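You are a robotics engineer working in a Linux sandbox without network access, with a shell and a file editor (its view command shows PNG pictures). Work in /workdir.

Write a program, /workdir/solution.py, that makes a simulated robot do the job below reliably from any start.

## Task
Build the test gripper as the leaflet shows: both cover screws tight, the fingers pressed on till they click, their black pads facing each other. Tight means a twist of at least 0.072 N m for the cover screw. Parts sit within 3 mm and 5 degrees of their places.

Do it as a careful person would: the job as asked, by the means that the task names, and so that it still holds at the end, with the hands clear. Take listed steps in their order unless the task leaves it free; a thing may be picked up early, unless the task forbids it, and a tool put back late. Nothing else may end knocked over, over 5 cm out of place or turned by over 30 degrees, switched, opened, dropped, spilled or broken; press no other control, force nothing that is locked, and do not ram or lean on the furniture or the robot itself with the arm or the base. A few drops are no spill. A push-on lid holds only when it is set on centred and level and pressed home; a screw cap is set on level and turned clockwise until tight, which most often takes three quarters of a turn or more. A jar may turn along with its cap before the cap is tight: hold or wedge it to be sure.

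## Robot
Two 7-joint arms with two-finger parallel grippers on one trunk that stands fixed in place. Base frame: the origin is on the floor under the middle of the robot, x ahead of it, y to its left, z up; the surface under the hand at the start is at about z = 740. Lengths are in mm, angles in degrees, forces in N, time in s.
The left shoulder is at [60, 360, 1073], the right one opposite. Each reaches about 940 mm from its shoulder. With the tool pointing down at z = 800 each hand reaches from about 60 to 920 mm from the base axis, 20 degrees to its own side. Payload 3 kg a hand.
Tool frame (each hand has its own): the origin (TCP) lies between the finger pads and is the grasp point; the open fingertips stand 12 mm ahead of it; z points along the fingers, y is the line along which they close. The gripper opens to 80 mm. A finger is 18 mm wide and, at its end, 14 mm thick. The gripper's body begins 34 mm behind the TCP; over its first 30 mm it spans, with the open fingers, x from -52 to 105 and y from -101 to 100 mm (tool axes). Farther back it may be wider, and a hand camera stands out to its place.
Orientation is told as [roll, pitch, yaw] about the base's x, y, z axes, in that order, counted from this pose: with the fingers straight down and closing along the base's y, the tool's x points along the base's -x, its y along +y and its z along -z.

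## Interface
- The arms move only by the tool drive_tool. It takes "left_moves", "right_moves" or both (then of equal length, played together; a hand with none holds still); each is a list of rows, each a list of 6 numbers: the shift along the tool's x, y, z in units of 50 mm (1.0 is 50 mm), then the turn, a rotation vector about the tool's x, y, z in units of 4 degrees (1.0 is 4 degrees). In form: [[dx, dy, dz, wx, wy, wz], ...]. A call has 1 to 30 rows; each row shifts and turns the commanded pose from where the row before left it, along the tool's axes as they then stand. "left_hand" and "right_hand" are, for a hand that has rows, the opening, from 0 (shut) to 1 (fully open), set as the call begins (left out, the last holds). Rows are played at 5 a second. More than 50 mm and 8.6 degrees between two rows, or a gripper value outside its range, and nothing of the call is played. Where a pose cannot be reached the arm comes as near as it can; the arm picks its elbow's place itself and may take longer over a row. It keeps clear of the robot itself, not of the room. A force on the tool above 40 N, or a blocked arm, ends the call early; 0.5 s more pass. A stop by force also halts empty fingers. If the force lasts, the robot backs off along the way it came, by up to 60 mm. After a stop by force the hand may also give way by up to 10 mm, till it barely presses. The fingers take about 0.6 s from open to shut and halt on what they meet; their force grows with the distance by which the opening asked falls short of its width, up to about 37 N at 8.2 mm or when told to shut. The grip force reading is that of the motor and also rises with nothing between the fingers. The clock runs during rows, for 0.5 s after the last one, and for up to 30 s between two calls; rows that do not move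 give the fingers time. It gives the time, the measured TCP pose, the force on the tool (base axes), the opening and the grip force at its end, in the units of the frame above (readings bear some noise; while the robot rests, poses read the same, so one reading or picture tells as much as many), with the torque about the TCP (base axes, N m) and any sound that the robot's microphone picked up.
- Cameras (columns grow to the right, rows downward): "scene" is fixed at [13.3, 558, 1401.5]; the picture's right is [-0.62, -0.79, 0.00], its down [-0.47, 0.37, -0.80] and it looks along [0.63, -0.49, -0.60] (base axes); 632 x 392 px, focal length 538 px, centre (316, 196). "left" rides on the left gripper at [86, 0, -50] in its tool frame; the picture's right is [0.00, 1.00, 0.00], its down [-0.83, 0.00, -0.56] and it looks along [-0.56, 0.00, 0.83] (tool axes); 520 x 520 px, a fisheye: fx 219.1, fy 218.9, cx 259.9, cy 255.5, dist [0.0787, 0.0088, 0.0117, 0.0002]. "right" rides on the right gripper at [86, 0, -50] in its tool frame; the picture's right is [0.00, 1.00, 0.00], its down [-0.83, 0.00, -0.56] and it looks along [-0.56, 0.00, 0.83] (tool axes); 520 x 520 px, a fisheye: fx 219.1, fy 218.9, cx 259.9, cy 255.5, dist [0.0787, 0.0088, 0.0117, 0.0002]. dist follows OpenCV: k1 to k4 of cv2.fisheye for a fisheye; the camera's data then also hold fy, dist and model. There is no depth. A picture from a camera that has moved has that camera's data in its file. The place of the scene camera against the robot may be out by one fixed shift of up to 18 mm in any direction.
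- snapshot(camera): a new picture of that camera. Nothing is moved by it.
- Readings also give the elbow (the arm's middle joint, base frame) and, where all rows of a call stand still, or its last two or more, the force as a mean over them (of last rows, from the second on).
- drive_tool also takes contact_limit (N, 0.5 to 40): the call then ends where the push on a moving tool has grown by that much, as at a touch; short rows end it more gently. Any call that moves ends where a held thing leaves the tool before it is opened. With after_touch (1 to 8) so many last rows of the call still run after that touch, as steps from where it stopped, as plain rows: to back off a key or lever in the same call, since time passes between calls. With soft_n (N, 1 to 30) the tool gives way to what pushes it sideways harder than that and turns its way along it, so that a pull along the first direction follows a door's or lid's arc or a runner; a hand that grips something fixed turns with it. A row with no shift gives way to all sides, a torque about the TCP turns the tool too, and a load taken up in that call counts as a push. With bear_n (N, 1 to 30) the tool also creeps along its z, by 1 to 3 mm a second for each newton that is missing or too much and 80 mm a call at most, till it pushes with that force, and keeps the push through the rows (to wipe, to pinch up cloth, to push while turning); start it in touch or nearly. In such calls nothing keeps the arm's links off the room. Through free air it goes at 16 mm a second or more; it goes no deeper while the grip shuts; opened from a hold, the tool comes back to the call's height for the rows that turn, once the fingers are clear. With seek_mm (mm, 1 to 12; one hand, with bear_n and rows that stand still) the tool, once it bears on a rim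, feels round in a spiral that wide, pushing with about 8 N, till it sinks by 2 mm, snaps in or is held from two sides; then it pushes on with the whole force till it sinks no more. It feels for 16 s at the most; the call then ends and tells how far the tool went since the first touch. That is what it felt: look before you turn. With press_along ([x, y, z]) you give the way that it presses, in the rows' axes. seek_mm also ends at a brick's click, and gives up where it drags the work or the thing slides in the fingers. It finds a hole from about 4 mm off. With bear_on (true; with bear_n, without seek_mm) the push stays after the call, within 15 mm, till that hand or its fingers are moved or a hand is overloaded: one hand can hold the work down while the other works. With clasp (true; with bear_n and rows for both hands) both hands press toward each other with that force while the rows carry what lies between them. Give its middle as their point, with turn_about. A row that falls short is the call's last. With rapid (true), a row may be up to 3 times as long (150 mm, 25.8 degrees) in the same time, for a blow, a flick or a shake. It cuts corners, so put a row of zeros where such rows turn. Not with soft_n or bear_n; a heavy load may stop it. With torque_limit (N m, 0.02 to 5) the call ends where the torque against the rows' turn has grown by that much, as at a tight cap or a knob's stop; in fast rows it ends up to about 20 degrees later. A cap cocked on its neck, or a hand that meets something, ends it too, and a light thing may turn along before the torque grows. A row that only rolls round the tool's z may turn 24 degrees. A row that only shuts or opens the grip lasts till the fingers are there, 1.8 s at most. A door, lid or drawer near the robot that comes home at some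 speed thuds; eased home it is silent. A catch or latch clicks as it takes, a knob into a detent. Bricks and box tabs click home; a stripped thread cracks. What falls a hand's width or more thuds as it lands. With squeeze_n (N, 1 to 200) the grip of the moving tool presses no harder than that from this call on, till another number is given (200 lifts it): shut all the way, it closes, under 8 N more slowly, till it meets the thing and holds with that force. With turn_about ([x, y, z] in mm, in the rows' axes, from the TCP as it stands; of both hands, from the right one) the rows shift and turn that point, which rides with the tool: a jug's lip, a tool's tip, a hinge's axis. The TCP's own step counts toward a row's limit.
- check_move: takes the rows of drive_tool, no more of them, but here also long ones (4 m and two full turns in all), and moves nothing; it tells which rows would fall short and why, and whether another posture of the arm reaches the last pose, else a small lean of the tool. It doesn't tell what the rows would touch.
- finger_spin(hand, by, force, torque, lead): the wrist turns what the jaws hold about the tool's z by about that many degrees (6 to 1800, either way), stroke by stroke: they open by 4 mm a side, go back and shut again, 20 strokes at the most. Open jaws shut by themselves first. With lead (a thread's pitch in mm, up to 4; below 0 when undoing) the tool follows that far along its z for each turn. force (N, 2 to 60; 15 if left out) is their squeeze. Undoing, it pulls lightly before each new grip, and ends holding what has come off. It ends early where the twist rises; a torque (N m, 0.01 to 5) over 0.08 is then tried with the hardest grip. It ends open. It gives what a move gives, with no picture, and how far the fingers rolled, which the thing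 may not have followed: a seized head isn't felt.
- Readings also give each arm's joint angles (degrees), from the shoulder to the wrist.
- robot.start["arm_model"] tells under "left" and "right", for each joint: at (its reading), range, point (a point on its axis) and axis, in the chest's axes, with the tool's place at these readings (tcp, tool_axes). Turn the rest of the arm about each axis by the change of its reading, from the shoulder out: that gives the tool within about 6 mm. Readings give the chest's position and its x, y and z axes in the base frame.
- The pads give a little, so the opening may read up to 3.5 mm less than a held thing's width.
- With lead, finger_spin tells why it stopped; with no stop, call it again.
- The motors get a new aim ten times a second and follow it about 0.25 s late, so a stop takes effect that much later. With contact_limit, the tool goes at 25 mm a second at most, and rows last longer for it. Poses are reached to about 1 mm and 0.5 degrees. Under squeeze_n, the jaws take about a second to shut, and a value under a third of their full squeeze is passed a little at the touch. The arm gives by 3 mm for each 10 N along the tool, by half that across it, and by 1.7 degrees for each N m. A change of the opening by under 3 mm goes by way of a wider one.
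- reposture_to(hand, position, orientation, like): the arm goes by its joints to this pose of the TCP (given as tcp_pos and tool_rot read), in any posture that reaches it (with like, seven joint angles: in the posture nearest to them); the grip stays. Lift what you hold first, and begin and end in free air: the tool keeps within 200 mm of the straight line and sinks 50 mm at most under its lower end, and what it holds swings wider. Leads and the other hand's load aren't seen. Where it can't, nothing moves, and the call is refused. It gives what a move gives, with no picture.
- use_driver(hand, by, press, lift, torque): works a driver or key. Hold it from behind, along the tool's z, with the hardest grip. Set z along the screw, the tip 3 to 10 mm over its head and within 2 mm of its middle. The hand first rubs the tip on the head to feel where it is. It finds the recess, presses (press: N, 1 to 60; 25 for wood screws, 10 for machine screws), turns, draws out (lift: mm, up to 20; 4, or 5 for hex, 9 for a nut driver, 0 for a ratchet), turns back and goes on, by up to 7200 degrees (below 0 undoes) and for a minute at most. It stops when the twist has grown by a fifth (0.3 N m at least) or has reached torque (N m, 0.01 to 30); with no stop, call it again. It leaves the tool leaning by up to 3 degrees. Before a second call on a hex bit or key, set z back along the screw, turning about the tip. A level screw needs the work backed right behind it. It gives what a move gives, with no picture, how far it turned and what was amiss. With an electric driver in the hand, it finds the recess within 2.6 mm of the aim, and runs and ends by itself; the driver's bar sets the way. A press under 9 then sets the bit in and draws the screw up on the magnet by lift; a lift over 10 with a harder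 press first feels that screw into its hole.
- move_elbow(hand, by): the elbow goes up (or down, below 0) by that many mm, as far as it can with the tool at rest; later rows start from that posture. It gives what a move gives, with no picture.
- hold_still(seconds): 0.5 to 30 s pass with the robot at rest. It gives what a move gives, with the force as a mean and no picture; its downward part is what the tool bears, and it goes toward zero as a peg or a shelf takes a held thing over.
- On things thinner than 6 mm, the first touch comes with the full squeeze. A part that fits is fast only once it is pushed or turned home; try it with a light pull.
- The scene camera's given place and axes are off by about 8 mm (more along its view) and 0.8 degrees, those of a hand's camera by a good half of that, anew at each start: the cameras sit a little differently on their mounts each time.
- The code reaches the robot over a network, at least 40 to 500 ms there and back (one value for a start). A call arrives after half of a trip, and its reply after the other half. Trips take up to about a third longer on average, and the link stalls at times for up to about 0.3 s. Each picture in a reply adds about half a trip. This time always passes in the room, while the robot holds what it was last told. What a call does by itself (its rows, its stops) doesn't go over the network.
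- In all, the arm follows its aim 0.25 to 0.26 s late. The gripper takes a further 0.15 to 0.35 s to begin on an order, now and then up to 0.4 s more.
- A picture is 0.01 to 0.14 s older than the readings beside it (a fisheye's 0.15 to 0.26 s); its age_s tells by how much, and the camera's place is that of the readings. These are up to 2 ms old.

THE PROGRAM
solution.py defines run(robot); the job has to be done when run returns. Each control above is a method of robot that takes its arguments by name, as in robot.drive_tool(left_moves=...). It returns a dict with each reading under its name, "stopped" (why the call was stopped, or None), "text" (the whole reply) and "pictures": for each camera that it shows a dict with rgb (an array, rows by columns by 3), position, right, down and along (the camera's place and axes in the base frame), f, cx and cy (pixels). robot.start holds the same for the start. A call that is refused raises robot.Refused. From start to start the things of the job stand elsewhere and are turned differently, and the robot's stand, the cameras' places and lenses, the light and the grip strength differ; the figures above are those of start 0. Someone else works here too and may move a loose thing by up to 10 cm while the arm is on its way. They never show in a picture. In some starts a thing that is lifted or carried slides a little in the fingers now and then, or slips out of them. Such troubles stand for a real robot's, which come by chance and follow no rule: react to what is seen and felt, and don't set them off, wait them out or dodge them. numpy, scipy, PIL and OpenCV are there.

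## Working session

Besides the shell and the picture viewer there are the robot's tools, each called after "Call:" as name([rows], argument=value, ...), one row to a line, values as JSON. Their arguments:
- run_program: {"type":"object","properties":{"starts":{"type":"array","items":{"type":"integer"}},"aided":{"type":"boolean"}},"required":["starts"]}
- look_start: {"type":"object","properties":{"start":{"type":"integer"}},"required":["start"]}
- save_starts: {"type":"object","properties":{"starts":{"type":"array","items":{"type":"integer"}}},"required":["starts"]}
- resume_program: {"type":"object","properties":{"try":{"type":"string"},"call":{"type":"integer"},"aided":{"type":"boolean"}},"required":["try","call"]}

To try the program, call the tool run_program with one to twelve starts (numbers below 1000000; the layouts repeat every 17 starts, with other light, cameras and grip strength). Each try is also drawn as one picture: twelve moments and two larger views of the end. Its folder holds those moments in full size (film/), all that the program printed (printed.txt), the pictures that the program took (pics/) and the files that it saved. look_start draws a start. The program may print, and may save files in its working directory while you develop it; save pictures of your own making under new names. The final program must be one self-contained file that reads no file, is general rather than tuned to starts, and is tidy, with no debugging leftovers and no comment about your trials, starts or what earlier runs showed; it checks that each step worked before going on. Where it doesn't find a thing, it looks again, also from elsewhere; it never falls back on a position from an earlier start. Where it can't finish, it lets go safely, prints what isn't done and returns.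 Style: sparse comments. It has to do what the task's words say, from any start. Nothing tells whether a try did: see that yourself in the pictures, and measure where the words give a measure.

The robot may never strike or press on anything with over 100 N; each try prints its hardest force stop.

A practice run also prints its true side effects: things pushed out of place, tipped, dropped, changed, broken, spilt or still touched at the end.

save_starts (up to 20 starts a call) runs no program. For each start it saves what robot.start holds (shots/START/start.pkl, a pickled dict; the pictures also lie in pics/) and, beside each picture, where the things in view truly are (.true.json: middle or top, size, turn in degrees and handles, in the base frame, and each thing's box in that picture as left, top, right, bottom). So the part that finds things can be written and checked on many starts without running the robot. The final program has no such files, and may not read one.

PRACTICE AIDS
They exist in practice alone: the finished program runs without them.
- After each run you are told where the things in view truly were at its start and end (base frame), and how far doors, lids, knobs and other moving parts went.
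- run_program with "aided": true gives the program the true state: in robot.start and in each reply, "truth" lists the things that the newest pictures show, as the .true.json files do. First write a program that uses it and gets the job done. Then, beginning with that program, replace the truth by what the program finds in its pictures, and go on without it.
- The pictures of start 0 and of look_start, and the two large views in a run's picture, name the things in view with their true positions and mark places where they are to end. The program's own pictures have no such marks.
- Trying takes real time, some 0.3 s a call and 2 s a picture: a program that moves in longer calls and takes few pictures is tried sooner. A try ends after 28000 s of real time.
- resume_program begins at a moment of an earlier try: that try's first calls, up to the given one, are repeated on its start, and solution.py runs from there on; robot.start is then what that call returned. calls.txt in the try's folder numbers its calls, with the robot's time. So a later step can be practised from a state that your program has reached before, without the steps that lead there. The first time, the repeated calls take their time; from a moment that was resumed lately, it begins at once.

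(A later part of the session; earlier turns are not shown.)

```bash
cd /workdir; L(){ awk -v a=$2 -v b=$3 '$1>=a && $1<=b' runs/033_start$1/log.txt | sed 's/  */ /g' | cut -c1-${4:-190}; }; echo "## 57"; L 57 454 520; echo "## 63"; L 63 419 490; echo "## 59"; L 59 634 742;  echo "## 66"; L 66 195 326
```

```text
## 57
 454 708 track 0.78 moved [ 0.4 -0.4] 0.0 [665.1 3.59 796.2 ] yaw 149.9 tilt 0.0
 454 708 seated True screw [-0.1 -0.2 0.4] 1.7 m 0.54 err [ 0. -0.9 0.6] true yaw -65 tilt 0
 454 708 ===== 9 put the second screw in cpu 47 wall 768
 470 738 locate screw 0.30 [490.21 237.81 752.49] yaw 90.0 tilt 81.5 err [-125.8 195.9 -48.2] true yaw -65 tilt 0
 470 738 plan screw None None
 470 738 plan screw left price 15.7 grip 2 w5 open 21 lean 0>82 [ 770.4 -112.61 984.14] yaw 90.0 tilt 0.0
 470 738 plan screw left price 16.7 grip 3 w5 open 21 lean 0>82 [ 770.4 -112.61 984.09] yaw 90.0 tilt 0.0
 479 756 hover 0.33 [-0.4 1.3 -0. ] off [-0.2 0.3 0. ]
 480 757 TROUBLE in grasp the screw is not between the fingers as it should be
 480 757 PRINT the screw is not between the fingers as it should be; trying again
 480 757 recover
 503 792 locate screw 0.31 [494.38 240.64 752.6 ] yaw 90.8 tilt 81.5 err [-121.5 198.7 -48.1] true yaw -65 tilt 0
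 503 792 plan screw None None
 503 792 plan screw left price 14.7 grip 1 w5 open 21 lean 0>82 [ 770.4 -112.61 984.19] yaw 90.0 tilt 0.0
 503 792 plan screw left price 15.7 grip 2 w5 open 21 lean 0>82 [ 770.4 -112.61 984.14] yaw 90.0 tilt 0.0
 503 792 plan screw left price 16.7 grip 3 w5 open 21 lean 0>82 [ 770.4 -112.61 984.09] yaw 90.0 tilt 0.0
 516 808 hover 0.43 [ 0.1 0.8 -0. ] off [0.1 0.7 0.3]
 517 809 TROUBLE in grasp the screw is not between the fingers as it should be
 517 809 PRINT the screw is not between the fingers as it should be; trying again
 517 809 recover
## 63
 419 762 INJECTED DROP screw [539. 61. 853.] 16/29 gap 0.1
 419 762 TROUBLE in set_down injected
 419 762 PRINT injected; trying again
 419 762 recover
 422 770 look_round
 425 775 ~ truth cover screw [544.0, 51.0, 753.0] -125.0 80
 431 785 track 0.76 moved [-0.4 0.1] 0.4 [540.88 1.59 796.25] yaw -0.4 tilt 0.0
 431 785 discover 3 [('screw', [448, 211, 754])] n 10
 446 811 locate screw 0.35 [446.27 198.08 752.18] yaw -90.1 tilt 81.5 err [-97.7 156. 0.5] true yaw -125 tilt 80
 446 811 plan screw None None
 446 811 plan screw left price 22.0 grip 3 w5 open 21 lean 0>82 [704.4 30.41 984.14] yaw 90.0 tilt 0.0
 446 811 plan screw right price 18.7 grip 3 w5 open 21 lean 0>82 [661.97 -88.76 984.14] yaw -90.0 tilt 0.0
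 455 829 hover 0.50 [-0.7 0.2 0. ] off [0. 0.4 0.1]
 456 831 TROUBLE in grasp the screw is not between the fingers as it should be
 456 831 PRINT the screw is not between the fingers as it should be; trying again
 456 831 recover
 477 865 locate screw 0.34 [447.34 216.41 752.42] yaw 90.0 tilt 81.5 err [-96.7 156.5 0.8] true yaw -125 tilt 80
 477 865 plan screw None None
 477 865 plan screw left price 16.9 grip 2 w5 open 21 lean 0>82 [704.4 30.41 984.19] yaw 90.0 tilt 0.0
 477 865 plan screw left price 17.9 grip 3 w5 open 21 lean 0>82 [704.4 30.41 984.14] yaw 90.0 tilt 0.0
 487 880 hover 0.38 [ 0.2 1.3 -0. ] off [-0.1 -0.3 -0.3]
 488 882 TROUBLE in grasp the screw is not between the fingers as it should be
 488 882 PRINT the screw is not between the fingers as it should be; trying again
 488 882 recover
## 59
 634 1084 INJECTED DROP screw [406. 133. 828.] 16/18 gap 0.0
 634 1084 TROUBLE in insert injected
 634 1084 PRINT injected; trying again
 634 1084 recover
 638 1092 look_round
 647 1108 track 0.74 moved [-0. -0.4] 0.2 [463.66 132.86 796.23] yaw 0.4 tilt 0.0
 647 1108 discover 3 [('screw', [403, 179, 754])] n 10
 652 1116 ! move_e ['left hand out of reach, approached as far as the arm can: row 1'] [388. 204.5 842.7] F [-0.8 0.5 0. ]
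 662 1133 locate screw 0.40 [401.72 164.94 752.48] yaw -94.4 tilt 81.4 err [ -4.6 40.8 -48.2] true yaw -37 tilt 0
 662 1133 plan screw None None
 662 1133 rearrange
 662 1133 plan screw left price 18.4 grip 1 w5 open 21 lean 0>82 [664.87 39.8 984.21] yaw 90.0 tilt 0.0
 662 1133 plan screw left price 19.4 grip 2 w5 open 21 lean 0>82 [664.87 39.8 984.16] yaw 90.0 tilt 0.0
 662 1133 plan screw left price 20.4 grip 3 w5 open 21 lean 0>82 [584.87 39.89 984.11] yaw 90.0 tilt 0.0
 662 1133 plan screw right price 16.3 grip 1 w5 open 21 lean 0>82 [664.83 -0.2 984.21] yaw -90.0 tilt 0.0
 662 1133 plan screw right price 17.3 grip 2 w5 open 21 lean 0>82 [664.83 -0.2 984.16] yaw -90.0 tilt 0.0
 662 1133 plan screw right price 18.3 grip 3 w5 open 21 lean 0>82 [664.83 -0.2 984.11] yaw -90.0 tilt 0.0
 662 1133 plan screw left price 16.8 grip 1 w5 open 21 lean 0>82 [664.87 39.8 984.21] yaw 90.0 tilt 0.0
 662 1133 plan screw left price 17.8 grip 2 w5 open 21 lean 0>82 [664.87 39.8 984.16] yaw 90.0 tilt 0.0
 662 1133 plan screw left price 18.8 grip 3 w5 open 21 lean 0>82 [584.87 39.89 984.11] yaw 90.0 tilt 0.0
 662 1133 plan screw right price 16.2 grip 1 w5 open 21 lean 0>82 [664.83 -0.2 984.21] yaw -90.0 tilt 0.0
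 662 1133 plan screw right price 17.2 grip 2 w5 open 21 lean 0>82 [664.83 -0.2 984.16] yaw -90.0 tilt 0.0
 662 1133 plan screw right price 18.2 grip 3 w5 open 21 lean 0>82 [664.83 -0.2 984.11] yaw -90.0 tilt 0.0
 662 1133 plan screw left price 17.1 grip 1 w5 open 21 lean 0>82 [664.87 39.8 984.21] yaw 90.0 tilt 0.0
 662 1133 plan screw left price 18.1 grip 2 w5 open 21 lean 0>82 [664.87 39.8 984.16] yaw 90.0 tilt 0.0
 662 1133 plan screw left price 19.1 grip 3 w5 open 21 lean 0>82 [584.87 39.89 984.11] yaw 90.0 tilt 0.0
 662 1133 plan screw right price 16.3 grip 1 w5 open 21 lean 0>82 [664.83 -0.2 984.21] yaw -90.0 tilt 0.0
 662 1133 plan screw right price 17.3 grip 2 w5 open 21 lean 0>82 [664.83 -0.2 984.16] yaw -90.0 tilt 0.0
 662 1133 plan screw right price 18.3 grip 3 w5 open 21 lean 0>82 [664.83 -0.2 984.11] yaw -90.0 tilt 0.0
 662 1133 plan screw left price 15.7 grip 1 w5 open 21 lean 0>82 [664.87 39.8 984.21] yaw 90.0 tilt 0.0
 662 1133 plan screw left price 16.7 grip 2 w5 open 21 lean 0>82 [664.87 39.8 984.16] yaw 90.0 tilt 0.0
 662 1133 plan screw left price 17.7 grip 3 w5 open 21 lean 0>82 [584.87 39.89 984.11] yaw 90.0 tilt 0.0
 662 1133 plan screw right price 16.2 grip 1 w5 open 21 lean 0>82 [664.83 -0.2 984.21] yaw -90.0 tilt 0.0
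 662 1133 plan screw right price 17.2 grip 2 w5 open 21 lean 0>82 [664.83 -0.2 984.16] yaw -90.0 tilt 0.0
 662 1133 plan screw right price 18.2 grip 3 w5 open 21 lean 0>82 [664.83 -0.2 984.11] yaw -90.0 tilt 0.0
 662 1133 plan screw left price 19.8 grip 1 w5 open 21 lean 0>82 [664.87 39.8 984.21] yaw 90.0 tilt 0.0
 662 1133 plan screw left price 20.8 grip 2 w5 open 21 lean 0>82 [664.87 39.8 984.16] yaw 90.0 tilt 0.0
 662 1133 plan screw left price 21.8 grip 3 w5 open 21 lean 0>82 [584.87 39.89 984.11] yaw 90.0 tilt 0.0
 662 1133 plan screw right price 16.5 grip 1 w5 open 21 lean 0>82 [664.83 -0.2 984.21] yaw -90.0 tilt 0.0
 662 1133 plan screw right price 17.5 grip 2 w5 open 21 lean 0>82 [664.83 -0.2 984.16] yaw -90.0 tilt 0.0
 662 1133 plan screw right price 18.5 grip 3 w5 open 21 lean 0>82 [664.83 -0.2 984.11] yaw -90.0 tilt 0.0
 662 1133 plan screw left price 15.6 grip 1 w5 open 21 lean 0>82 [664.87 39.8 984.21] yaw 90.0 tilt 0.0
 662 1133 plan screw left price 16.6 grip 2 w5 open 21 lean 0>82 [664.87 39.8 984.16] yaw 90.0 tilt 0.0
 662 1133 plan screw left price 17.6 grip 3 w5 open 21 lean 0>82 [584.87 39.89 984.11] yaw 90.0 tilt 0.0
 662 1133 plan screw right price 16.5 grip 1 w5 open 21 lean 0>82 [664.83 -0.2 984.21] yaw -90.0 tilt 0.0
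 662 1133 plan screw right price 17.5 grip 2 w5 open 21 lean 0>82 [664.83 -0.2 984.16] yaw -90.0 tilt 0.0
 662 1133 plan screw right price 18.5 grip 3 w5 open 21 lean 0>82 [664.83 -0.2 984.11] yaw -90.0 tilt 0.0
 662 1133 plan screw left price 15.6 grip 1 w5 open 21 lean 0>82 [664.87 39.8 984.21] yaw 90.0 tilt 0.0
 662 1133 plan screw left price 16.6 grip 2 w5 open 21 lean 0>82 [664.87 39.8 984.16] yaw 90.0 tilt 0.0
 662 1133 plan screw left price 17.6 grip 3 w5 open 21 lean 0>82 [584.87 39.89 984.11] yaw 90.0 tilt 0.0
 662 1133 plan screw right price 16.3 grip 1 w5 open 21 lean 0>82 [664.83 -0.2 984.21] yaw -90.0 tilt 0.0
 662 1133 plan screw right price 17.3 grip 2 w5 open 21 lean 0>82 [664.83 -0.2 984.16] yaw -90.0 tilt 0.0
 662 1133 plan screw right price 18.3 grip 3 w5 open 21 lean 0>82 [664.83 -0.2 984.11] yaw -90.0 tilt 0.0
 662 1133 plan screw left price 18.4 grip 1 w5 open 21 lean 0>82 [664.87 39.8 984.21] yaw 90.0 tilt 0.0
 662 1133 plan screw left price 19.3 grip 2 w5 open 21 lean 0>82 [664.87 39.8 984.16] yaw 90.0 tilt 0.0
 662 1133 plan screw left price 20.3 grip 3 w5 open 21 lean 0>82 [584.87 39.89 984.11] yaw 90.0 tilt 0.0
 662 1133 plan screw right price 19.4 grip 1 w5 open 21 lean 0>82 [664.83 -0.2 984.21] yaw -90.0 tilt 0.0
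 662 1133 plan screw right price 20.3 grip 2 w5 open 21 lean 0>82 [664.83 -0.2 984.16] yaw -90.0 tilt 0.0
 662 1133 plan screw right price 21.3 grip 3 w5 open 21 lean 0>82 [664.83 -0.2 984.11] yaw -90.0 tilt 0.0
 662 1133 plan screw left price 15.5 grip 1 w5 open 21 lean 0>82 [664.87 39.8 984.21] yaw 90.0 tilt 0.0
 662 1133 plan screw left price 16.5 grip 2 w5 open 21 lean 0>82 [664.87 39.8 984.16] yaw 90.0 tilt 0.0
 662 1133 plan screw left price 17.5 grip 3 w5 open 21 lean 0>82 [584.87 39.89 984.11] yaw 90.0 tilt 0.0
 662 1133 plan screw right price 16.4 grip 1 w5 open 21 lean 0>82 [664.83 -0.2 984.21] yaw -90.0 tilt 0.0
 662 1133 plan screw right price 17.4 grip 2 w5 open 21 lean 0>82 [664.83 -0.2 984.16] yaw -90.0 tilt 0.0
 662 1133 plan screw right price 18.4 grip 3 w5 open 21 lean 0>82 [664.83 -0.2 984.11] yaw -90.0 tilt 0.0
 662 1133 plan screw left price 15.5 grip 1 w5 open 21 lean 0>82 [664.87 39.8 984.21] yaw 90.0 tilt 0.0
 662 1133 plan screw left price 16.5 grip 2 w5 open 21 lean 0>82 [664.87 39.8 984.16] yaw 90.0 tilt 0.0
 662 1133 plan screw left price 17.5 grip 3 w5 open 21 lean 0>82 [584.87 39.89 984.11] yaw 90.0 tilt 0.0
 662 1133 plan screw right price 16.7 grip 1 w5 open 21 lean 0>82 [664.83 -0.2 984.21] yaw -90.0 tilt 0.0
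 662 1133 plan screw right price 17.7 grip 2 w5 open 21 lean 0>82 [664.83 -0.2 984.16] yaw -90.0 tilt 0.0
 662 1133 plan screw right price 18.7 grip 3 w5 open 21 lean 0>82 [664.83 -0.2 984.11] yaw -90.0 tilt 0.0
 662 1133 plan screw left price 15.4 grip 1 w5 open 21 lean 0>82 [664.87 39.8 984.21] yaw 90.0 tilt 0.0
 662 1133 plan screw left price 16.4 grip 2 w5 open 21 lean 0>82 [664.87 39.8 984.16] yaw 90.0 tilt 0.0
 662 1133 plan screw left price 17.4 grip 3 w5 open 21 lean 0>82 [584.87 39.89 984.11] yaw 90.0 tilt 0.0
 662 1133 plan screw right price 17.2 grip 1 w5 open 21 lean 0>82 [664.83 -0.2 984.21] yaw -90.0 tilt 0.0
 662 1133 plan screw right price 18.2 grip 2 w5 open 21 lean 0>82 [664.83 -0.2 984.16] yaw -90.0 tilt 0.0
 662 1133 plan screw right price 19.2 grip 3 w5 open 21 lean 0>82 [664.83 -0.2 984.11] yaw -90.0 tilt 0.0
 662 1133 plan screw left price 15.5 grip 1 w5 open 21 lean 0>82 [664.87 39.8 984.21] yaw 90.0 tilt 0.0
 662 1133 plan screw left price 16.5 grip 2 w5 open 21 lean 0>82 [664.87 39.8 984.16] yaw 90.0 tilt 0.0
 662 1133 plan screw left price 17.5 grip 3 w5 open 21 lean 0>82 [584.87 39.89 984.11] yaw 90.0 tilt 0.0
 662 1133 plan screw right price 17.8 grip 1 w5 open 21 lean 0>82 [664.83 -0.2 984.21] yaw -90.0 tilt 0.0
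 662 1133 plan screw right price 18.8 grip 2 w5 open 21 lean 0>82 [664.83 -0.2 984.16] yaw -90.0 tilt 0.0
 662 1133 plan screw right price 19.8 grip 3 w5 open 21 lean 0>82 [664.83 -0.2 984.11] yaw -90.0 tilt 0.0
 662 1133 plan screw left price 17.6 grip 1 w5 open 21 lean 0>82 [664.87 39.8 984.21] yaw 90.0 tilt 0.0
 662 1133 plan screw left price 18.6 grip 2 w5 open 21 lean 0>82 [664.87 39.8 984.16] yaw 90.0 tilt 0.0
 662 1133 plan screw left price 19.6 grip 3 w5 open 21 lean 0>82 [584.87 39.89 984.11] yaw 90.0 tilt 0.0
 662 1133 plan screw right price 19.0 grip 1 w5 open 21 lean 0>82 [664.83 -0.2 984.21] yaw -90.0 tilt 0.0
 662 1133 plan screw right price 20.0 grip 2 w5 open 21 lean 0>82 [664.83 -0.2 984.16] yaw -90.0 tilt 0.0
 662 1133 plan screw right price 20.9 grip 3 w5 open 21 lean 0>82 [664.83 -0.2 984.11] yaw -90.0 tilt 0.0
 662 1133 plan screw left price 15.4 grip 1 w5 open 21 lean 0>82 [664.87 39.8 984.21] yaw 90.0 tilt 0.0
 662 1133 plan screw left price 16.4 grip 2 w5 open 21 lean 0>82 [664.87 39.8 984.16] yaw 90.0 tilt 0.0
 662 1133 plan screw left price 17.4 grip 3 w5 open 21 lean 0>82 [584.87 39.89 984.11] yaw 90.0 tilt 0.0
 662 1133 plan screw right price 16.5 grip 1 w5 open 21 lean 0>82 [664.83 -0.2 984.21] yaw -90.0 tilt 0.0
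 662 1133 plan screw right price 17.5 grip 2 w5 open 21 lean 0>82 [664.83 -0.2 984.16] yaw -90.0 tilt 0.0
 662 1133 plan screw right price 18.5 grip 3 w5 open 21 lean 0>82 [664.83 -0.2 984.11] yaw -90.0 tilt 0.0
 662 1133 plan screw left price 15.3 grip 1 w5 open 21 lean 0>82 [664.87 39.8 984.21] yaw 90.0 tilt 0.0
 662 1133 plan screw left price 16.3 grip 2 w5 open 21 lean 0>82 [664.87 39.8 984.16] yaw 90.0 tilt 0.0
 662 1133 plan screw left price 17.3 grip 3 w5 open 21 lean 0>82 [584.87 39.89 984.11] yaw 90.0 tilt 0.0
 662 1133 plan screw left price 15.3 grip 1 w5 open 21 lean 0>82 [664.87 39.8 984.21] yaw 90.0 tilt 0.0
 662 1133 plan screw left price 16.3 grip 2 w5 open 21 lean 0>82 [664.87 39.8 984.16] yaw 90.0 tilt 0.0
 662 1133 plan screw left price 17.3 grip 3 w5 open 21 lean 0>82 [584.87 39.89 984.11] yaw 90.0 tilt 0.0
 662 1133 plan screw left price 15.2 grip 1 w5 open 21 lean 0>82 [664.87 39.8 984.21] yaw 90.0 tilt 0.0
 662 1133 plan screw left price 16.2 grip 2 w5 open 21 lean 0>82 [664.87 39.8 984.16] yaw 90.0 tilt 0.0
 662 1133 plan screw left price 17.2 grip 3 w5 open 21 lean 0>82 [584.87 39.89 984.11] yaw 90.0 tilt 0.0
 662 1133 plan screw left price 17.1 grip 1 w5 open 21 lean 0>82 [664.87 39.8 984.21] yaw 90.0 tilt 0.0
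 662 1133 plan screw left price 18.1 grip 2 w5 open 21 lean 0>82 [664.87 39.8 984.16] yaw 90.0 tilt 0.0
 662 1133 plan screw left price 19.1 grip 3 w5 open 21 lean 0>82 [584.87 39.89 984.11] yaw 90.0 tilt 0.0
 662 1133 plan screw right price 18.4 grip 1 w5 open 21 lean 0>82 [664.83 -0.2 984.21] yaw -90.0 tilt 0.0
 662 1133 plan screw right price 19.4 grip 2 w5 open 21 lean 0>82 [664.83 -0.2 984.16] yaw -90.0 tilt 0.0
 662 1133 plan screw right price 20.4 grip 3 w5 open 21 lean 0>82 [664.83 -0.2 984.11] yaw -90.0 tilt 0.0
 662 1133 plan screw left price 15.4 grip 1 w5 open 21 lean 0>82 [664.87 39.8 984.21] yaw 90.0 tilt 0.0
 662 1133 plan screw left price 16.4 grip 2 w5 open 21 lean 0>82 [664.87 39.8 984.16] yaw 90.0 tilt 0.0
 662 1133 plan screw left price 17.4 grip 3 w5 open 21 lean 0>82 [584.87 39.89 984.11] yaw 90.0 tilt 0.0
 662 1133 plan screw right price 16.5 grip 1 w5 open 21 lean 0>82 [664.83 -0.2 984.21] yaw -90.0 tilt 0.0
 662 1133 plan screw right price 17.5 grip 2 w5 open 21 lean 0>82 [664.83 -0.2 984.16] yaw -90.0 tilt 0.0
 662 1133 plan screw right price 18.5 grip 3 w5 open 21 lean 0>82 [664.83 -0.2 984.11] yaw -90.0 tilt 0.0
 662 1133 plan screw left price 16.9 grip 1 w5 open 21 lean 0>82 [664.87 39.8 984.21] yaw 90.0 tilt 0.0
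 662 1133 plan screw left price 17.9 grip 2 w5 open 21 lean 0>82 [664.87 39.8 984.16] yaw 90.0 tilt 0.0
 662 1133 plan screw left price 18.9 grip 3 w5 open 21 lean 0>82 [584.87 39.89 984.11] yaw 90.0 tilt 0.0
< truncated lines 167-280 >
... 90.0 tilt 0.0
 690 1192 plan screw left price 15.1 grip 1 w5 open 21 lean 0>82 [664.87 39.8 984.21] yaw 90.0 tilt 0.0
 690 1192 plan screw left price 16.1 grip 2 w5 open 21 lean 0>82 [664.87 39.8 984.16] yaw 90.0 tilt 0.0
 690 1192 plan screw left price 17.1 grip 3 w5 open 21 lean 0>82 [664.87 39.8 984.11] yaw 90.0 tilt 0.0
 690 1192 plan screw left price 18.1 grip 1 w5 open 21 lean 0>82 [664.87 39.8 984.21] yaw 90.0 tilt 0.0
 690 1192 plan screw left price 19.1 grip 2 w5 open 21 lean 0>82 [664.87 39.8 984.16] yaw 90.0 tilt 0.0
 690 1192 plan screw left price 20.1 grip 3 w5 open 21 lean 0>82 [664.87 39.8 984.11] yaw 90.0 tilt 0.0
 690 1192 plan screw left price 19.1 grip 1 w5 open 21 lean 0>82 [664.87 39.8 984.21] yaw 90.0 tilt 0.0
 690 1192 plan screw left price 20.1 grip 2 w5 open 21 lean 0>82 [664.87 39.8 984.16] yaw 90.0 tilt 0.0
 690 1192 plan screw left price 21.0 grip 3 w5 open 21 lean 0>82 [664.87 39.8 984.11] yaw 90.0 tilt 0.0
 690 1192 plan screw right price 21.0 grip 1 w5 open 21 lean 0>82 [ 584.66 -160.11 984.19] yaw -90.0 tilt 0.0
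 690 1192 plan screw right price 22.0 grip 2 w5 open 21 lean 0>82 [ 584.66 -160.11 984.15] yaw -90.0 tilt 0.0
 690 1192 plan screw right price 23.0 grip 3 w5 open 21 lean 0>82 [ 584.66 -160.11 984.1 ] yaw -90.0 tilt 0.0
 690 1192 plan screw left price 18.6 grip 1 w5 open 21 lean 0>82 [664.87 39.8 984.21] yaw 90.0 tilt 0.0
 690 1192 plan screw left price 19.6 grip 2 w5 open 21 lean 0>82 [664.87 39.8 984.16] yaw 90.0 tilt 0.0
 690 1192 plan screw left price 20.6 grip 3 w5 open 21 lean 0>82 [664.87 39.8 984.11] yaw 90.0 tilt 0.0
 690 1192 plan screw right price 19.4 grip 1 w5 open 21 lean 0>82 [ 584.66 -160.11 984.19] yaw -90.0 tilt 0.0
 690 1192 plan screw right price 20.4 grip 2 w5 open 21 lean 0>82 [ 584.66 -160.11 984.15] yaw -90.0 tilt 0.0
 690 1192 plan screw right price 21.4 grip 3 w5 open 21 lean 0>82 [ 584.66 -160.11 984.1 ] yaw -90.0 tilt 0.0
 690 1192 plan screw left price 19.5 grip 1 w5 open 21 lean 0>82 [664.87 39.8 984.21] yaw 90.0 tilt 0.0
 690 1192 plan screw left price 20.4 grip 2 w5 open 21 lean 0>82 [664.87 39.8 984.16] yaw 90.0 tilt 0.0
 690 1192 plan screw left price 21.4 grip 3 w5 open 21 lean 0>82 [664.87 39.8 984.11] yaw 90.0 tilt 0.0
 690 1192 plan screw right price 20.7 grip 1 w5 open 21 lean 0>82 [ 584.66 -160.11 984.19] yaw -90.0 tilt 0.0
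 690 1192 plan screw right price 21.7 grip 2 w5 open 21 lean 0>82 [ 584.66 -160.11 984.15] yaw -90.0 tilt 0.0
 690 1192 plan screw right price 22.6 grip 3 w5 open 21 lean 0>82 [ 584.66 -160.11 984.1 ] yaw -90.0 tilt 0.0
 690 1192 plan screw left price 16.0 grip 1 w5 open 21 lean 0>82 [664.87 39.8 984.21] yaw 90.0 tilt 0.0
 690 1192 plan screw left price 17.0 grip 2 w5 open 21 lean 0>82 [664.87 39.8 984.16] yaw 90.0 tilt 0.0
 690 1192 plan screw left price 18.0 grip 3 w5 open 21 lean 0>82 [664.87 39.8 984.11] yaw 90.0 tilt 0.0
 690 1192 plan screw right price 16.2 grip 1 w5 open 21 lean 0>82 [ 584.66 -160.11 984.19] yaw -90.0 tilt 0.0
 690 1192 plan screw right price 17.2 grip 2 w5 open 21 lean 0>82 [ 584.66 -160.11 984.15] yaw -90.0 tilt 0.0
 690 1192 plan screw right price 18.2 grip 3 w5 open 21 lean 0>82 [ 584.66 -160.11 984.1 ] yaw -90.0 tilt 0.0
 690 1192 plan screw right price 22.6 grip 2 w9 open 25 lean 1>1 [496.58 116.79 752.62] yaw -135.8 tilt 81.5
 693 1208 elbow reposture_to left [114.9, 377.8, 1395.4] [-33.3, -4.5, 7.6, 128.2, 0.6, 56.5, -26.1]
 702 1220 hover 0.41 [-0.6 -0.2 0. ] off [-0. -0.1 0.4]
 703 1221 TROUBLE in grasp the screw is not between the fingers as it should be
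 703 1221 PRINT the screw is not between the fingers as it should be; trying again
 703 1221 recover
 725 1258 locate screw 0.36 [403.93 164.57 752.37] yaw -91.6 tilt 81.5 err [-83.8 178.5 -48.3] true yaw -37 tilt 0
 725 1258 plan screw None None
 725 1258 rearrange
 725 1258 plan screw left price 22.5 grip 1 w5 open 21 lean 0>82 [664.87 39.8 984.21] yaw 90.0 tilt 0.0
 725 1258 plan screw left price 23.5 grip 2 w5 open 21 lean 0>82 [664.87 39.8 984.16] yaw 90.0 tilt 0.0
 725 1258 plan screw left price 24.5 grip 3 w5 open 21 lean 0>82 [664.87 39.8 984.11] yaw 90.0 tilt 0.0
 725 1258 plan screw right price 20.2 grip 1 w5 open 21 lean 0>82 [ 584.66 -160.11 984.19] yaw -90.0 tilt 0.0
 725 1258 plan screw right price 21.2 grip 2 w5 open 21 lean 0>82 [ 584.66 -160.11 984.15] yaw -90.0 tilt 0.0
 725 1258 plan screw right price 22.2 grip 3 w5 open 21 lean 0>82 [ 584.66 -160.11 984.1 ] yaw -90.0 tilt 0.0
 725 1258 plan screw left price 20.1 grip 1 w5 open 21 lean 0>82 [664.87 39.8 984.21] yaw 90.0 tilt 0.0
 725 1258 plan screw left price 21.0 grip 2 w5 open 21 lean 0>82 [664.87 39.8 984.16] yaw 90.0 tilt 0.0
 725 1258 plan screw left price 21.9 grip 3 w5 open 21 lean 0>82 [664.87 39.8 984.11] yaw 90.0 tilt 0.0
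 725 1258 plan screw right price 20.7 grip 1 w5 open 21 lean 0>82 [ 584.66 -160.11 984.19] yaw -90.0 tilt 0.0
 725 1258 plan screw right price 21.7 grip 2 w5 open 21 lean 0>82 [ 584.66 -160.11 984.15] yaw -90.0 tilt 0.0
 725 1258 plan screw right price 22.6 grip 3 w5 open 21 lean 0>82 [ 584.66 -160.11 984.1 ] yaw -90.0 tilt 0.0
 725 1258 plan screw left price 16.9 grip 1 w5 open 21 lean 0>82 [664.87 39.8 984.21] yaw 90.0 tilt 0.0
 725 1258 plan screw left price 17.8 grip 2 w5 open 21 lean 0>82 [664.87 39.8 984.16] yaw 90.0 tilt 0.0
 725 1258 plan screw left price 18.8 grip 3 w5 open 21 lean 0>82 [664.87 39.8 984.11] yaw 90.0 tilt 0.0
 725 1258 plan screw right price 18.5 grip 1 w5 open 21 lean 0>82 [ 584.66 -160.11 984.19] yaw -90.0 tilt 0.0
 725 1258 plan screw right price 19.4 grip 2 w5 open 21 lean 0>82 [ 584.66 -160.11 984.15] yaw -90.0 tilt 0.0
 725 1258 plan screw right price 20.4 grip 3 w5 open 21 lean 0>82 [ 584.66 -160.11 984.1 ] yaw -90.0 tilt 0.0
 725 1258 plan screw left price 15.1 grip 1 w5 open 21 lean 0>82 [664.87 39.8 984.21] yaw 90.0 tilt 0.0
 725 1258 plan screw left price 16.1 grip 2 w5 open 21 lean 0>82 [664.87 39.8 984.16] yaw 90.0 tilt 0.0
 725 1258 plan screw left price 17.1 grip 3 w5 open 21 lean 0>82 [664.87 39.8 984.11] yaw 90.0 tilt 0.0
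 725 1258 plan screw right price 17.0 grip 1 w5 open 21 lean 0>82 [ 584.66 -160.11 984.19] yaw -90.0 tilt 0.0
 725 1258 plan screw right price 17.9 grip 2 w5 open 21 lean 0>82 [ 584.66 -160.11 984.15] yaw -90.0 tilt 0.0
 725 1258 plan screw right price 18.9 grip 3 w5 open 21 lean 0>82 [ 584.66 -160.11 984.1 ] yaw -90.0 tilt 0.0
 725 1258 plan screw left price 18.9 grip 1 w5 open 21 lean 0>82 [664.87 39.8 984.21] yaw 90.0 tilt 0.0
 725 1258 plan screw left price 19.8 grip 2 w5 open 21 lean 0>82 [664.87 39.8 984.16] yaw 90.0 tilt 0.0
 725 1258 plan screw left price 20.6 grip 3 w5 open 21 lean 0>82 [664.87 39.8 984.11] yaw 90.0 tilt 0.0
 725 1258 plan screw right price 20.6 grip 1 w5 open 21 lean 0>82 [ 584.66 -160.11 984.19] yaw -90.0 tilt 0.0
 725 1258 plan screw right price 21.4 grip 2 w5 open 21 lean 0>82 [ 584.66 -160.11 984.15] yaw -90.0 tilt 0.0
 725 1258 plan screw right price 22.2 grip 3 w5 open 21 lean 0>82 [ 584.66 -160.11 984.1 ] yaw -90.0 tilt 0.0
 725 1258 plan screw left price 15.4 grip 1 w5 open 21 lean 0>82 [664.87 39.8 984.21] yaw 90.0 tilt 0.0
 725 1258 plan screw left price 16.4 grip 2 w5 open 21 lean 0>82 [664.87 39.8 984.16] yaw 90.0 tilt 0.0
 725 1258 plan screw left price 17.4 grip 3 w5 open 21 lean 0>82 [664.87 39.8 984.11] yaw 90.0 tilt 0.0
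 725 1258 plan screw right price 17.0 grip 1 w5 open 21 lean 0>82 [ 584.66 -160.11 984.19] yaw -90.0 tilt 0.0
 725 1258 plan screw right price 18.0 grip 2 w5 open 21 lean 0>82 [ 584.66 -160.11 984.15] yaw -90.0 tilt 0.0
 725 1258 plan screw right price 19.0 grip 3 w5 open 21 lean 0>82 [ 584.66 -160.11 984.1 ] yaw -90.0 tilt 0.0
 725 1258 plan screw left price 14.9 grip 1 w5 open 21 lean 0>82 [664.87 39.8 984.21] yaw 90.0 tilt 0.0
 725 1258 plan screw left price 15.9 grip 2 w5 open 21 lean 0>82 [664.87 39.8 984.16] yaw 90.0 tilt 0.0
 725 1258 plan screw left price 16.9 grip 3 w5 open 21 lean 0>82 [664.87 39.8 984.11] yaw 90.0 tilt 0.0
 725 1258 plan screw left price 15.3 grip 1 w5 open 21 lean 0>82 [664.87 39.8 984.21] yaw 90.0 tilt 0.0
 725 1258 plan screw left price 16.3 grip 2 w5 open 21 lean 0>82 [664.87 39.8 984.16] yaw 90.0 tilt 0.0
 725 1258 plan screw left price 17.3 grip 3 w5 open 21 lean 0>82 [664.87 39.8 984.11] yaw 90.0 tilt 0.0
 725 1258 plan screw left price 15.1 grip 1 w5 open 21 lean 0>82 [664.87 39.8 984.21] yaw 90.0 tilt 0.0
 725 1258 plan screw left price 16.1 grip 2 w5 open 21 lean 0>82 [664.87 39.8 984.16] yaw 90.0 tilt 0.0
 725 1258 plan screw left price 17.1 grip 3 w5 open 21 lean 0>82 [664.87 39.8 984.11] yaw 90.0 tilt 0.0
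 725 1258 plan screw left price 18.4 grip 1 w5 open 21 lean 0>82 [664.87 39.8 984.21] yaw 90.0 tilt 0.0
 725 1258 plan screw left price 19.4 grip 2 w5 open 21 lean 0>82 [664.87 39.8 984.16] yaw 90.0 tilt 0.0
 725 1258 plan screw left price 20.4 grip 3 w5 open 21 lean 0>82 [664.87 39.8 984.11] yaw 90.0 tilt 0.0
 725 1258 plan screw left price 18.8 grip 1 w5 open 21 lean 0>82 [664.87 39.8 984.21] yaw 90.0 tilt 0.0
 725 1258 plan screw left price 19.8 grip 2 w5 open 21 lean 0>82 [664.87 39.8 984.16] yaw 90.0 tilt 0.0
 725 1258 plan screw left price 20.8 grip 3 w5 open 21 lean 0>82 [664.87 39.8 984.11] yaw 90.0 tilt 0.0
 725 1258 plan screw right price 20.9 grip 1 w5 open 21 lean 0>82 [ 584.66 -160.11 984.19] yaw -90.0 tilt 0.0
 725 1258 plan screw right price 21.9 grip 2 w5 open 21 lean 0>82 [ 584.66 -160.11 984.15] yaw -90.0 tilt 0.0
 725 1258 plan screw right price 22.9 grip 3 w5 open 21 lean 0>82 [ 584.66 -160.11 984.1 ] yaw -90.0 tilt 0.0
 725 1258 plan screw left price 18.4 grip 1 w5 open 21 lean 0>82 [664.87 39.8 984.21] yaw 90.0 tilt 0.0
 725 1258 plan screw left price 19.4 grip 2 w5 open 21 lean 0>82 [664.87 39.8 984.16] yaw 90.0 tilt 0.0
 725 1258 plan screw left price 20.4 grip 3 w5 open 21 lean 0>82 [664.87 39.8 984.11] yaw 90.0 tilt 0.0
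 725 1258 plan screw right price 19.1 grip 1 w5 open 21 lean 0>82 [ 584.66 -160.11 984.19] yaw -90.0 tilt 0.0
 725 1258 plan screw right price 20.1 grip 2 w5 open 21 lean 0>82 [ 584.66 -160.11 984.15] yaw -90.0 tilt 0.0
 725 1258 plan screw right price 21.1 grip 3 w5 open 21 lean 0>82 [ 584.66 -160.11 984.1 ] yaw -90.0 tilt 0.0
 725 1258 plan screw left price 15.8 grip 1 w5 open 21 lean 0>82 [664.87 39.8 984.21] yaw 90.0 tilt 0.0
 725 1258 plan screw left price 16.8 grip 2 w5 open 21 lean 0>82 [664.87 39.8 984.16] yaw 90.0 tilt 0.0
 725 1258 plan screw left price 17.8 grip 3 w5 open 21 lean 0>82 [664.87 39.8 984.11] yaw 90.0 tilt 0.0
 725 1258 plan screw right price 16.2 grip 1 w5 open 21 lean 0>82 [ 584.66 -160.11 984.19] yaw -90.0 tilt 0.0
 725 1258 plan screw right price 17.2 grip 2 w5 open 21 lean 0>82 [ 584.66 -160.11 984.15] yaw -90.0 tilt 0.0
 725 1258 plan screw right price 18.2 grip 3 w5 open 21 lean 0>82 [ 584.66 -160.11 984.1 ] yaw -90.0 tilt 0.0
 725 1258 plan screw right price 24.1 grip 2 w9 open 25 lean 2>2 [448.64 -87.18 752.61] yaw -1.6 tilt 81.5
 728 1272 elbow reposture_to left [112.1, 381.9, 1396.1] [-32.8, -4.7, 7.1, 128.8, 0.6, 55.6, -26.0]
 740 1287 hover 0.38 [-0.5 0.2 0. ] off [-0.1 0.9 0.1]
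 741 1289 TROUBLE in grasp the screw is not between the fingers as it should be
 741 1289 PRINT the screw is not between the fingers as it should be; trying again
 741 1289 recover
## 66
 195 324 track 0.75 moved [-0.6 0.2] 0.0 [718.84 -24.03 796.32] yaw 60.0 tilt 0.0
 195 324 seated True pinion [0.6 0.4 0.3] 2.9 m 0.67 err [-0.3 0.4 1.1] true yaw -176 tilt 0
 195 324 ===== 3 put the first rack in cpu 28 wall 363
 202 341 locate rack 0.62 [714.86 123.73 750. ] yaw 4.3 tilt 0.1 err [0.3 0.2 0. ] true yaw 5 tilt 0
 202 341 plan rack left price 1.9 grip 0 w14 open 30 lean 0>0 [701.33 -54.34 784.32] yaw 60.0 tilt 0.0
 212 352 hover 0.56 [-0.7 -0.2 0. ] off [-0.1 0. 0.4]
 213 354 grasped left 13.3
 218 362 INJECTED DROP rack [711. -38. 845.] 7/11 gap 0.0
 218 362 TROUBLE in insert injected
 218 362 PRINT injected; trying again
 218 362 recover
 221 369 look_round
 231 386 track 0.73 moved [ 0.2 -0.2] 0.0 [719.02 -24.25 796.32] yaw 60.0 tilt 0.0
 231 386 discover 3 [('rack', [529, 183, 770])] n 10
 241 436 locate rack 0.65 [582.07 68.01 750.1 ] yaw 85.6 tilt 0.2 err [-0.4 0.5 0.1] true yaw 85 tilt 0
 241 436 plan rack left price 2.8 grip 0 w14 open 30 lean 0>0 [701.51 -54.56 784.32] yaw 60.0 tilt 0.0
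 253 449 hover 0.56 [-0. -0.2 0. ] off [ 0.2 -0.4 -0.2]
 254 451 grasped left 13.3
 259 457 track 0.74 moved [-0.2 0.2] 0.1 [718.77 -24.05 796.32] yaw 59.9 tilt 0.0
 260 459 ! drive_ ['row 3 (left hand): touch'] [703.3 -56.5 848.8] F [0.5 0.3 1.9]
 261 476 ! drive_ ['the left tool went since the first touch: [2.7, 1.2, -0.3]'] [705.9 -55.1 848.5] F [-0.4 1.7 8.3]
 261 476 felt [ 2.6 1.4 -0.3] [-0.4 1.7 8.3]
 264 479 track 0.73 moved [-0. 0.2] 0.1 [718.73 -23.82 796.32] yaw 60.0 tilt 0.0
 265 481 ! drive_ ['row 4 (left hand): touch'] [703.7 -56.6 848.7] F [ 0.2 -0.7 1. ]
 266 498 ! drive_ ['the left tool went since the first touch: [0.0, -2.7, 0.1]'] [704.5 -60.2 848.7] F [0.1 0.2 6.6]
 266 498 felt [ 0.8 -3.6 0. ] [0.1 0.2 6.6]
 269 501 track 0.70 moved [0.2 0. ] 0.0 [718.94 -23.8 796.32] yaw 59.9 tilt 0.0
 270 503 ! drive_ ['row 5 (left hand): touch'] [702.3 -58.8 848.7] F [0.3 0.4 1.2]
 271 520 ! drive_ ['the left tool went since the first touch: [-0.3, -2.9, 0.1]'] [702.2 -61.9 849. ] F [ 0.9 -0.3 7.9]
 271 520 felt [-0.1 -3.1 0.3] [ 0.9 -0.3 7.9]
 272 521 TROUBLE in insert the rack does not go in
 272 521 PRINT the rack does not go in; trying again
 272 521 recover
 279 532 ! drive_ ['row 4 (left hand): touch'] [582.6 66.5 782.4] F [ 0.3 -1. 1.1]
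 293 557 locate rack 0.64 [581.87 68.76 750.32] yaw 85.9 tilt 0.2 err [-0.7 0.2 0.3] true yaw 86 tilt 0
 293 557 plan rack left price 2.4 grip 0 w14 open 30 lean 0>0 [701.4 -54.09 784.32] yaw 59.9 tilt 0.0
 305 573 hover 0.58 [ 0.4 -0.2 -0. ] off [-0.5 0. -0.7]
 306 575 grasped left 13.5
 311 581 track 0.76 moved [0. 0.1] 0.0 [718.94 -23.67 796.32] yaw 59.9 tilt 0.0
 312 583 ! drive_ ['row 3 (left hand): touch'] [703.2 -54.7 847.4] F [ 0.1 0.5 -0.2]
 313 600 ! drive_ ['the left tool went since the first touch: [3.1, 0.7, 0.0]'] [706.4 -54.5 847.4] F [-0.2 1.6 8.3]
 313 600 felt [3.2 0.2 0. ] [-0.2 1.6 8.3]
 316 603 track 0.74 moved [ 0.2 -0.3] 0.0 [719.13 -23.98 796.32] yaw 60.0 tilt 0.0
 317 605 ! drive_ ['row 5 (left hand): touch'] [704.5 -54.9 847.5] F [-0.6 0. 0.2]
 318 622 ! drive_ ['the left tool went since the first touch: [2.9, 0.8, 0.0]'] [707.6 -54.4 847.3] F [-0.3 2.5 9.2]
 318 622 felt [ 3.1 0.5 -0.2] [-0.3 2.5 9.2]
 321 624 track 0.72 moved [-0.3 0. ] 0.0 [718.82 -23.98 796.32] yaw 60.0 tilt 0.0
 322 626 ! drive_ ['row 4 (left hand): touch'] [705.8 -53.9 847.4] F [-0.7 -0.4 0.5]
 323 644 ! drive_ ['the left tool went since the first touch: [-0.1, -2.9, 0.0]'] [706.2 -57.2 847.4] F [1.4 1.8 7.5]
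 323 644 felt [ 0.4 -3.3 0. ] [1.4 1.8 7.5]
 324 645 TROUBLE in insert the rack does not go in
 324 645 PRINT the rack does not go in; trying again
 324 645 recover
```

```bash
cd /workdir; cat > dev/L <<'E'
#!/bin/bash
awk -v a=$2 -v b=$3 '$1>=a && $1<=b' /workdir/runs/$1/log.txt | grep -v -E "plan .*(>8[0-9] |>90 |None None)|track 0.[6-9]|hover|grasped|TROUBLE|recover$|felt" | sed 's/  */ /g' | cut -c1-${4:-150}
E
chmod +x dev/L; dev/L 033_start57 220 233 200; echo; dev/L 033_start57 395 454 | grep -E "discover|locate|truth|look_r"; echo "## 65"; grep -n "40 N\|force on the tool" runs/033_start65/log.txt | cut -c1-260 | head -3; dev/L 033_start65 557 980 130 | grep -E "discover|locate|truth|look_r|PRINT|survey|make room|slide|seated"; cd dev; python - <<'E'
import glob,cv2,numpy as np
fs=[sorted(glob.glob('/workdir/runs/033_start%d/o/%04d_*.png'%a))[0] for a in ((57,470),(57,503),(63,446),(63,477),(59,662),(59,725))]
cv2.imwrite('/tmp/s.png',np.hstack([cv2.imread(f) for f in fs]))
E
```

```text
 230 348 ! drive_ ['row 1 (right hand): the held thing left the tool; the commanded pose is now the measured one'] [ 831.8 -107.4 881.1] F [-1.3 -1.2 -0.4]
 231 348 PRINT drive_tool was refused: row 1 steps farther than a row can; nothing moved; trying again

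 398 613 look_round
 407 628 discover 3 [('screw', [497, 230, 754])] n 10
 425 664 locate screw 0.45 [ 719.65 -142.03 750.66] yaw 0.7 tilt 0.0 err [-0.3 -0. 0.7] true yaw -65 tilt 0
 451 702 ~ truth cover screw [706.0, -16.0, 807.0] -132.0 47
## 65
136: 520  980       ! drive_ ['the right tool went since the first touch: [-2.2, -1.4, -0.2]', 'row 3 (right hand): the force on the tool passed its limit at 40 N (the readings are from after the stop); the commanded pose is now the measured one'] [502.  -63.6
 557 1038 PRINT injected; trying again
 561 1045 look_round
 567 1056 ~ truth cover screw [550.0, -79.0, 769.0] -104.0 0
 570 1061 locate screw 0.27 [534.14 -39.79 797.35] yaw 29.7 tilt 81.5 err [-196.6 -38.2 39.7] true yaw -33 tilt 0
 570 1061 locate screw 0.28 [520.65 -15.95 776.95] yaw -179.6 tilt 0.0 err [-202.4 -10. 9. ] true yaw -33 tilt 0
 570 1061 locate screw 0.50 [448.22 -65.46 752.55] yaw -64.6 tilt 81.5 err [-278.6 -51.4 -5.1] true yaw -33 tilt 0
 570 1061 discover 3 [('screw', [444, -57, 754])] n 10
 584 1113 locate screw 0.28 [443.36 -54.22 752.8 ] yaw 113.6 tilt 81.5 
 584 1113 make room for screw
 584 1113 slide body [140. 2.1 0. ]
 604 1163 ~ truth gripper body [626.0, 7.0, 776.0] -151.0 0
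 616 1182 locate screw 0.00 [436.51 -56.73 750.07] yaw 0.0 tilt 0.0 
 616 1182 discover 4 [] n 9
 633 1224 locate screw 0.31 [455.94 186.14 754.32] yaw -91.0 tilt 89.3 
 642 1246 PRINT the screw is not between the fingers as it should be; trying again
 665 1284 locate screw 0.28 [460.27 194.87 752.51] yaw -72.9 tilt 81.5 
 680 1310 PRINT the screw is not between the fingers as it should be; trying again
 702 1345 locate screw 0.30 [460.36 205.71 752.11] yaw 86.4 tilt 81.5 
 716 1372 PRINT the screw is not between the fingers as it should be; trying again
 738 1406 locate screw 0.33 [460.47 205.15 751.81] yaw 83.3 tilt 81.5 
 738 1406 make room for screw
 746 1426 locate finger 0.73 [542.53 158.3 749.98] yaw 167.7 tilt 0.2 err [ 0.4 -0.4 -0. ] true yaw 167 tilt 0
 770 1459 ~ truth gripper finger [486.0, -62.0, 783.0] -147.0 0
 782 1478 locate screw 0.23 [455.97 204.23 756.84] yaw -93.3 tilt 84.1 
 782 1478 discover 4 [] n 8
 782 1478 look_round
 786 1502 ~ truth cover screw [675.0, -9.0, 769.0] -104.0 0
 792 1514 discover 3 [('screw', [723, -6, 759]), ('screw', [455, 133, 753])] n 10
 808 1541 locate screw 0.44 [723.18 -5.84 750.84] yaw -2.1 tilt 0.1 err [0.2 0.2 0.8] true yaw -33 tilt 0
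 836 1583 seated False screw [-2.1 1.7 -0.1] 14.9 m 0.60 err [ 1.3 0.4 -0.3] true yaw -2 tilt 0
 836 1583 PRINT the screw does not sit in its place; trying again
 841 1592 look_round
 850 1609 locate screw 0.37 [592.78 -8.44 797.22] yaw -149.5 tilt 81.5 err [24.5 18.1 -3.4] true yaw -2 tilt 0
 850 1609 locate screw 0.31 [646.53 24.42 797.39] yaw 118.5 tilt 81.5 err [74.8 38.6 -3.3] true yaw -2 tilt 0
 850 1609 locate screw 0.48 [581.03 -23.32 795.43] yaw -17.6 tilt 16.0 err [ 2.7 -0.6 2.1] true yaw -2 tilt 0
 850 1609 discover 3 [('screw', [579, -23, 804])] n 10
 862 1657 locate screw 0.55 [576.76 -21.58 794.04] yaw -150.1 tilt 1.1 err [0.6 0.3 1. ] true yaw -2 tilt 0
 862 1657 seated True screw [ 0.4 -0.7 0.9] 1.1 m 0.55 err [0.6 0.3 1. ] true yaw -2 tilt 0
 879 1687 locate screw 0.18 [447.52 125.89 759.41] yaw -0.3 tilt 65.7 err [-120.3 147.8 -46.3] true yaw -2 tilt 0
 879 1687 discover 4 [] n 9
 879 1687 look_round
 889 1716 locate screw 0.40 [647.5 28. 797.29] yaw 105.8 tilt 81.5 err [-25.1 28.4 29.6] true yaw -104 tilt 0
 889 1716 locate screw 0.49 [653.63 14.05 797.48] yaw -63.5 tilt 81.5 err [-25.3 31. 29.8] true yaw -104 tilt 0
 889 1716 locate screw 0.45 [597.39 1.36 797.46] yaw 122.1 tilt 81.5 err [26.1 15.8 -3.2] true yaw -2 tilt 0
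 889 1716 discover 3 [('screw', [458, 132, 754])] n 10
 904 1755 locate screw 0.15 [466.03 123.24 752.34] yaw -46.6 tilt 81.5 err [-116.1 151.7 -48.3] true yaw -2 tilt 0
 904 1755 discover 4 [] n 9
 904 1755 survey ((290, 170, 55), (-170, 210), 0, (80, 70), 165)
 946 1821 discover 12 [('screw', [454, 195, 754])] n 10
 962 1853 locate screw 0.28 [458.75 191.9 752.2 ] yaw -92.1 tilt 81.5 
 978 1882 PRINT the screw is not between the fingers as it should be; trying again
```

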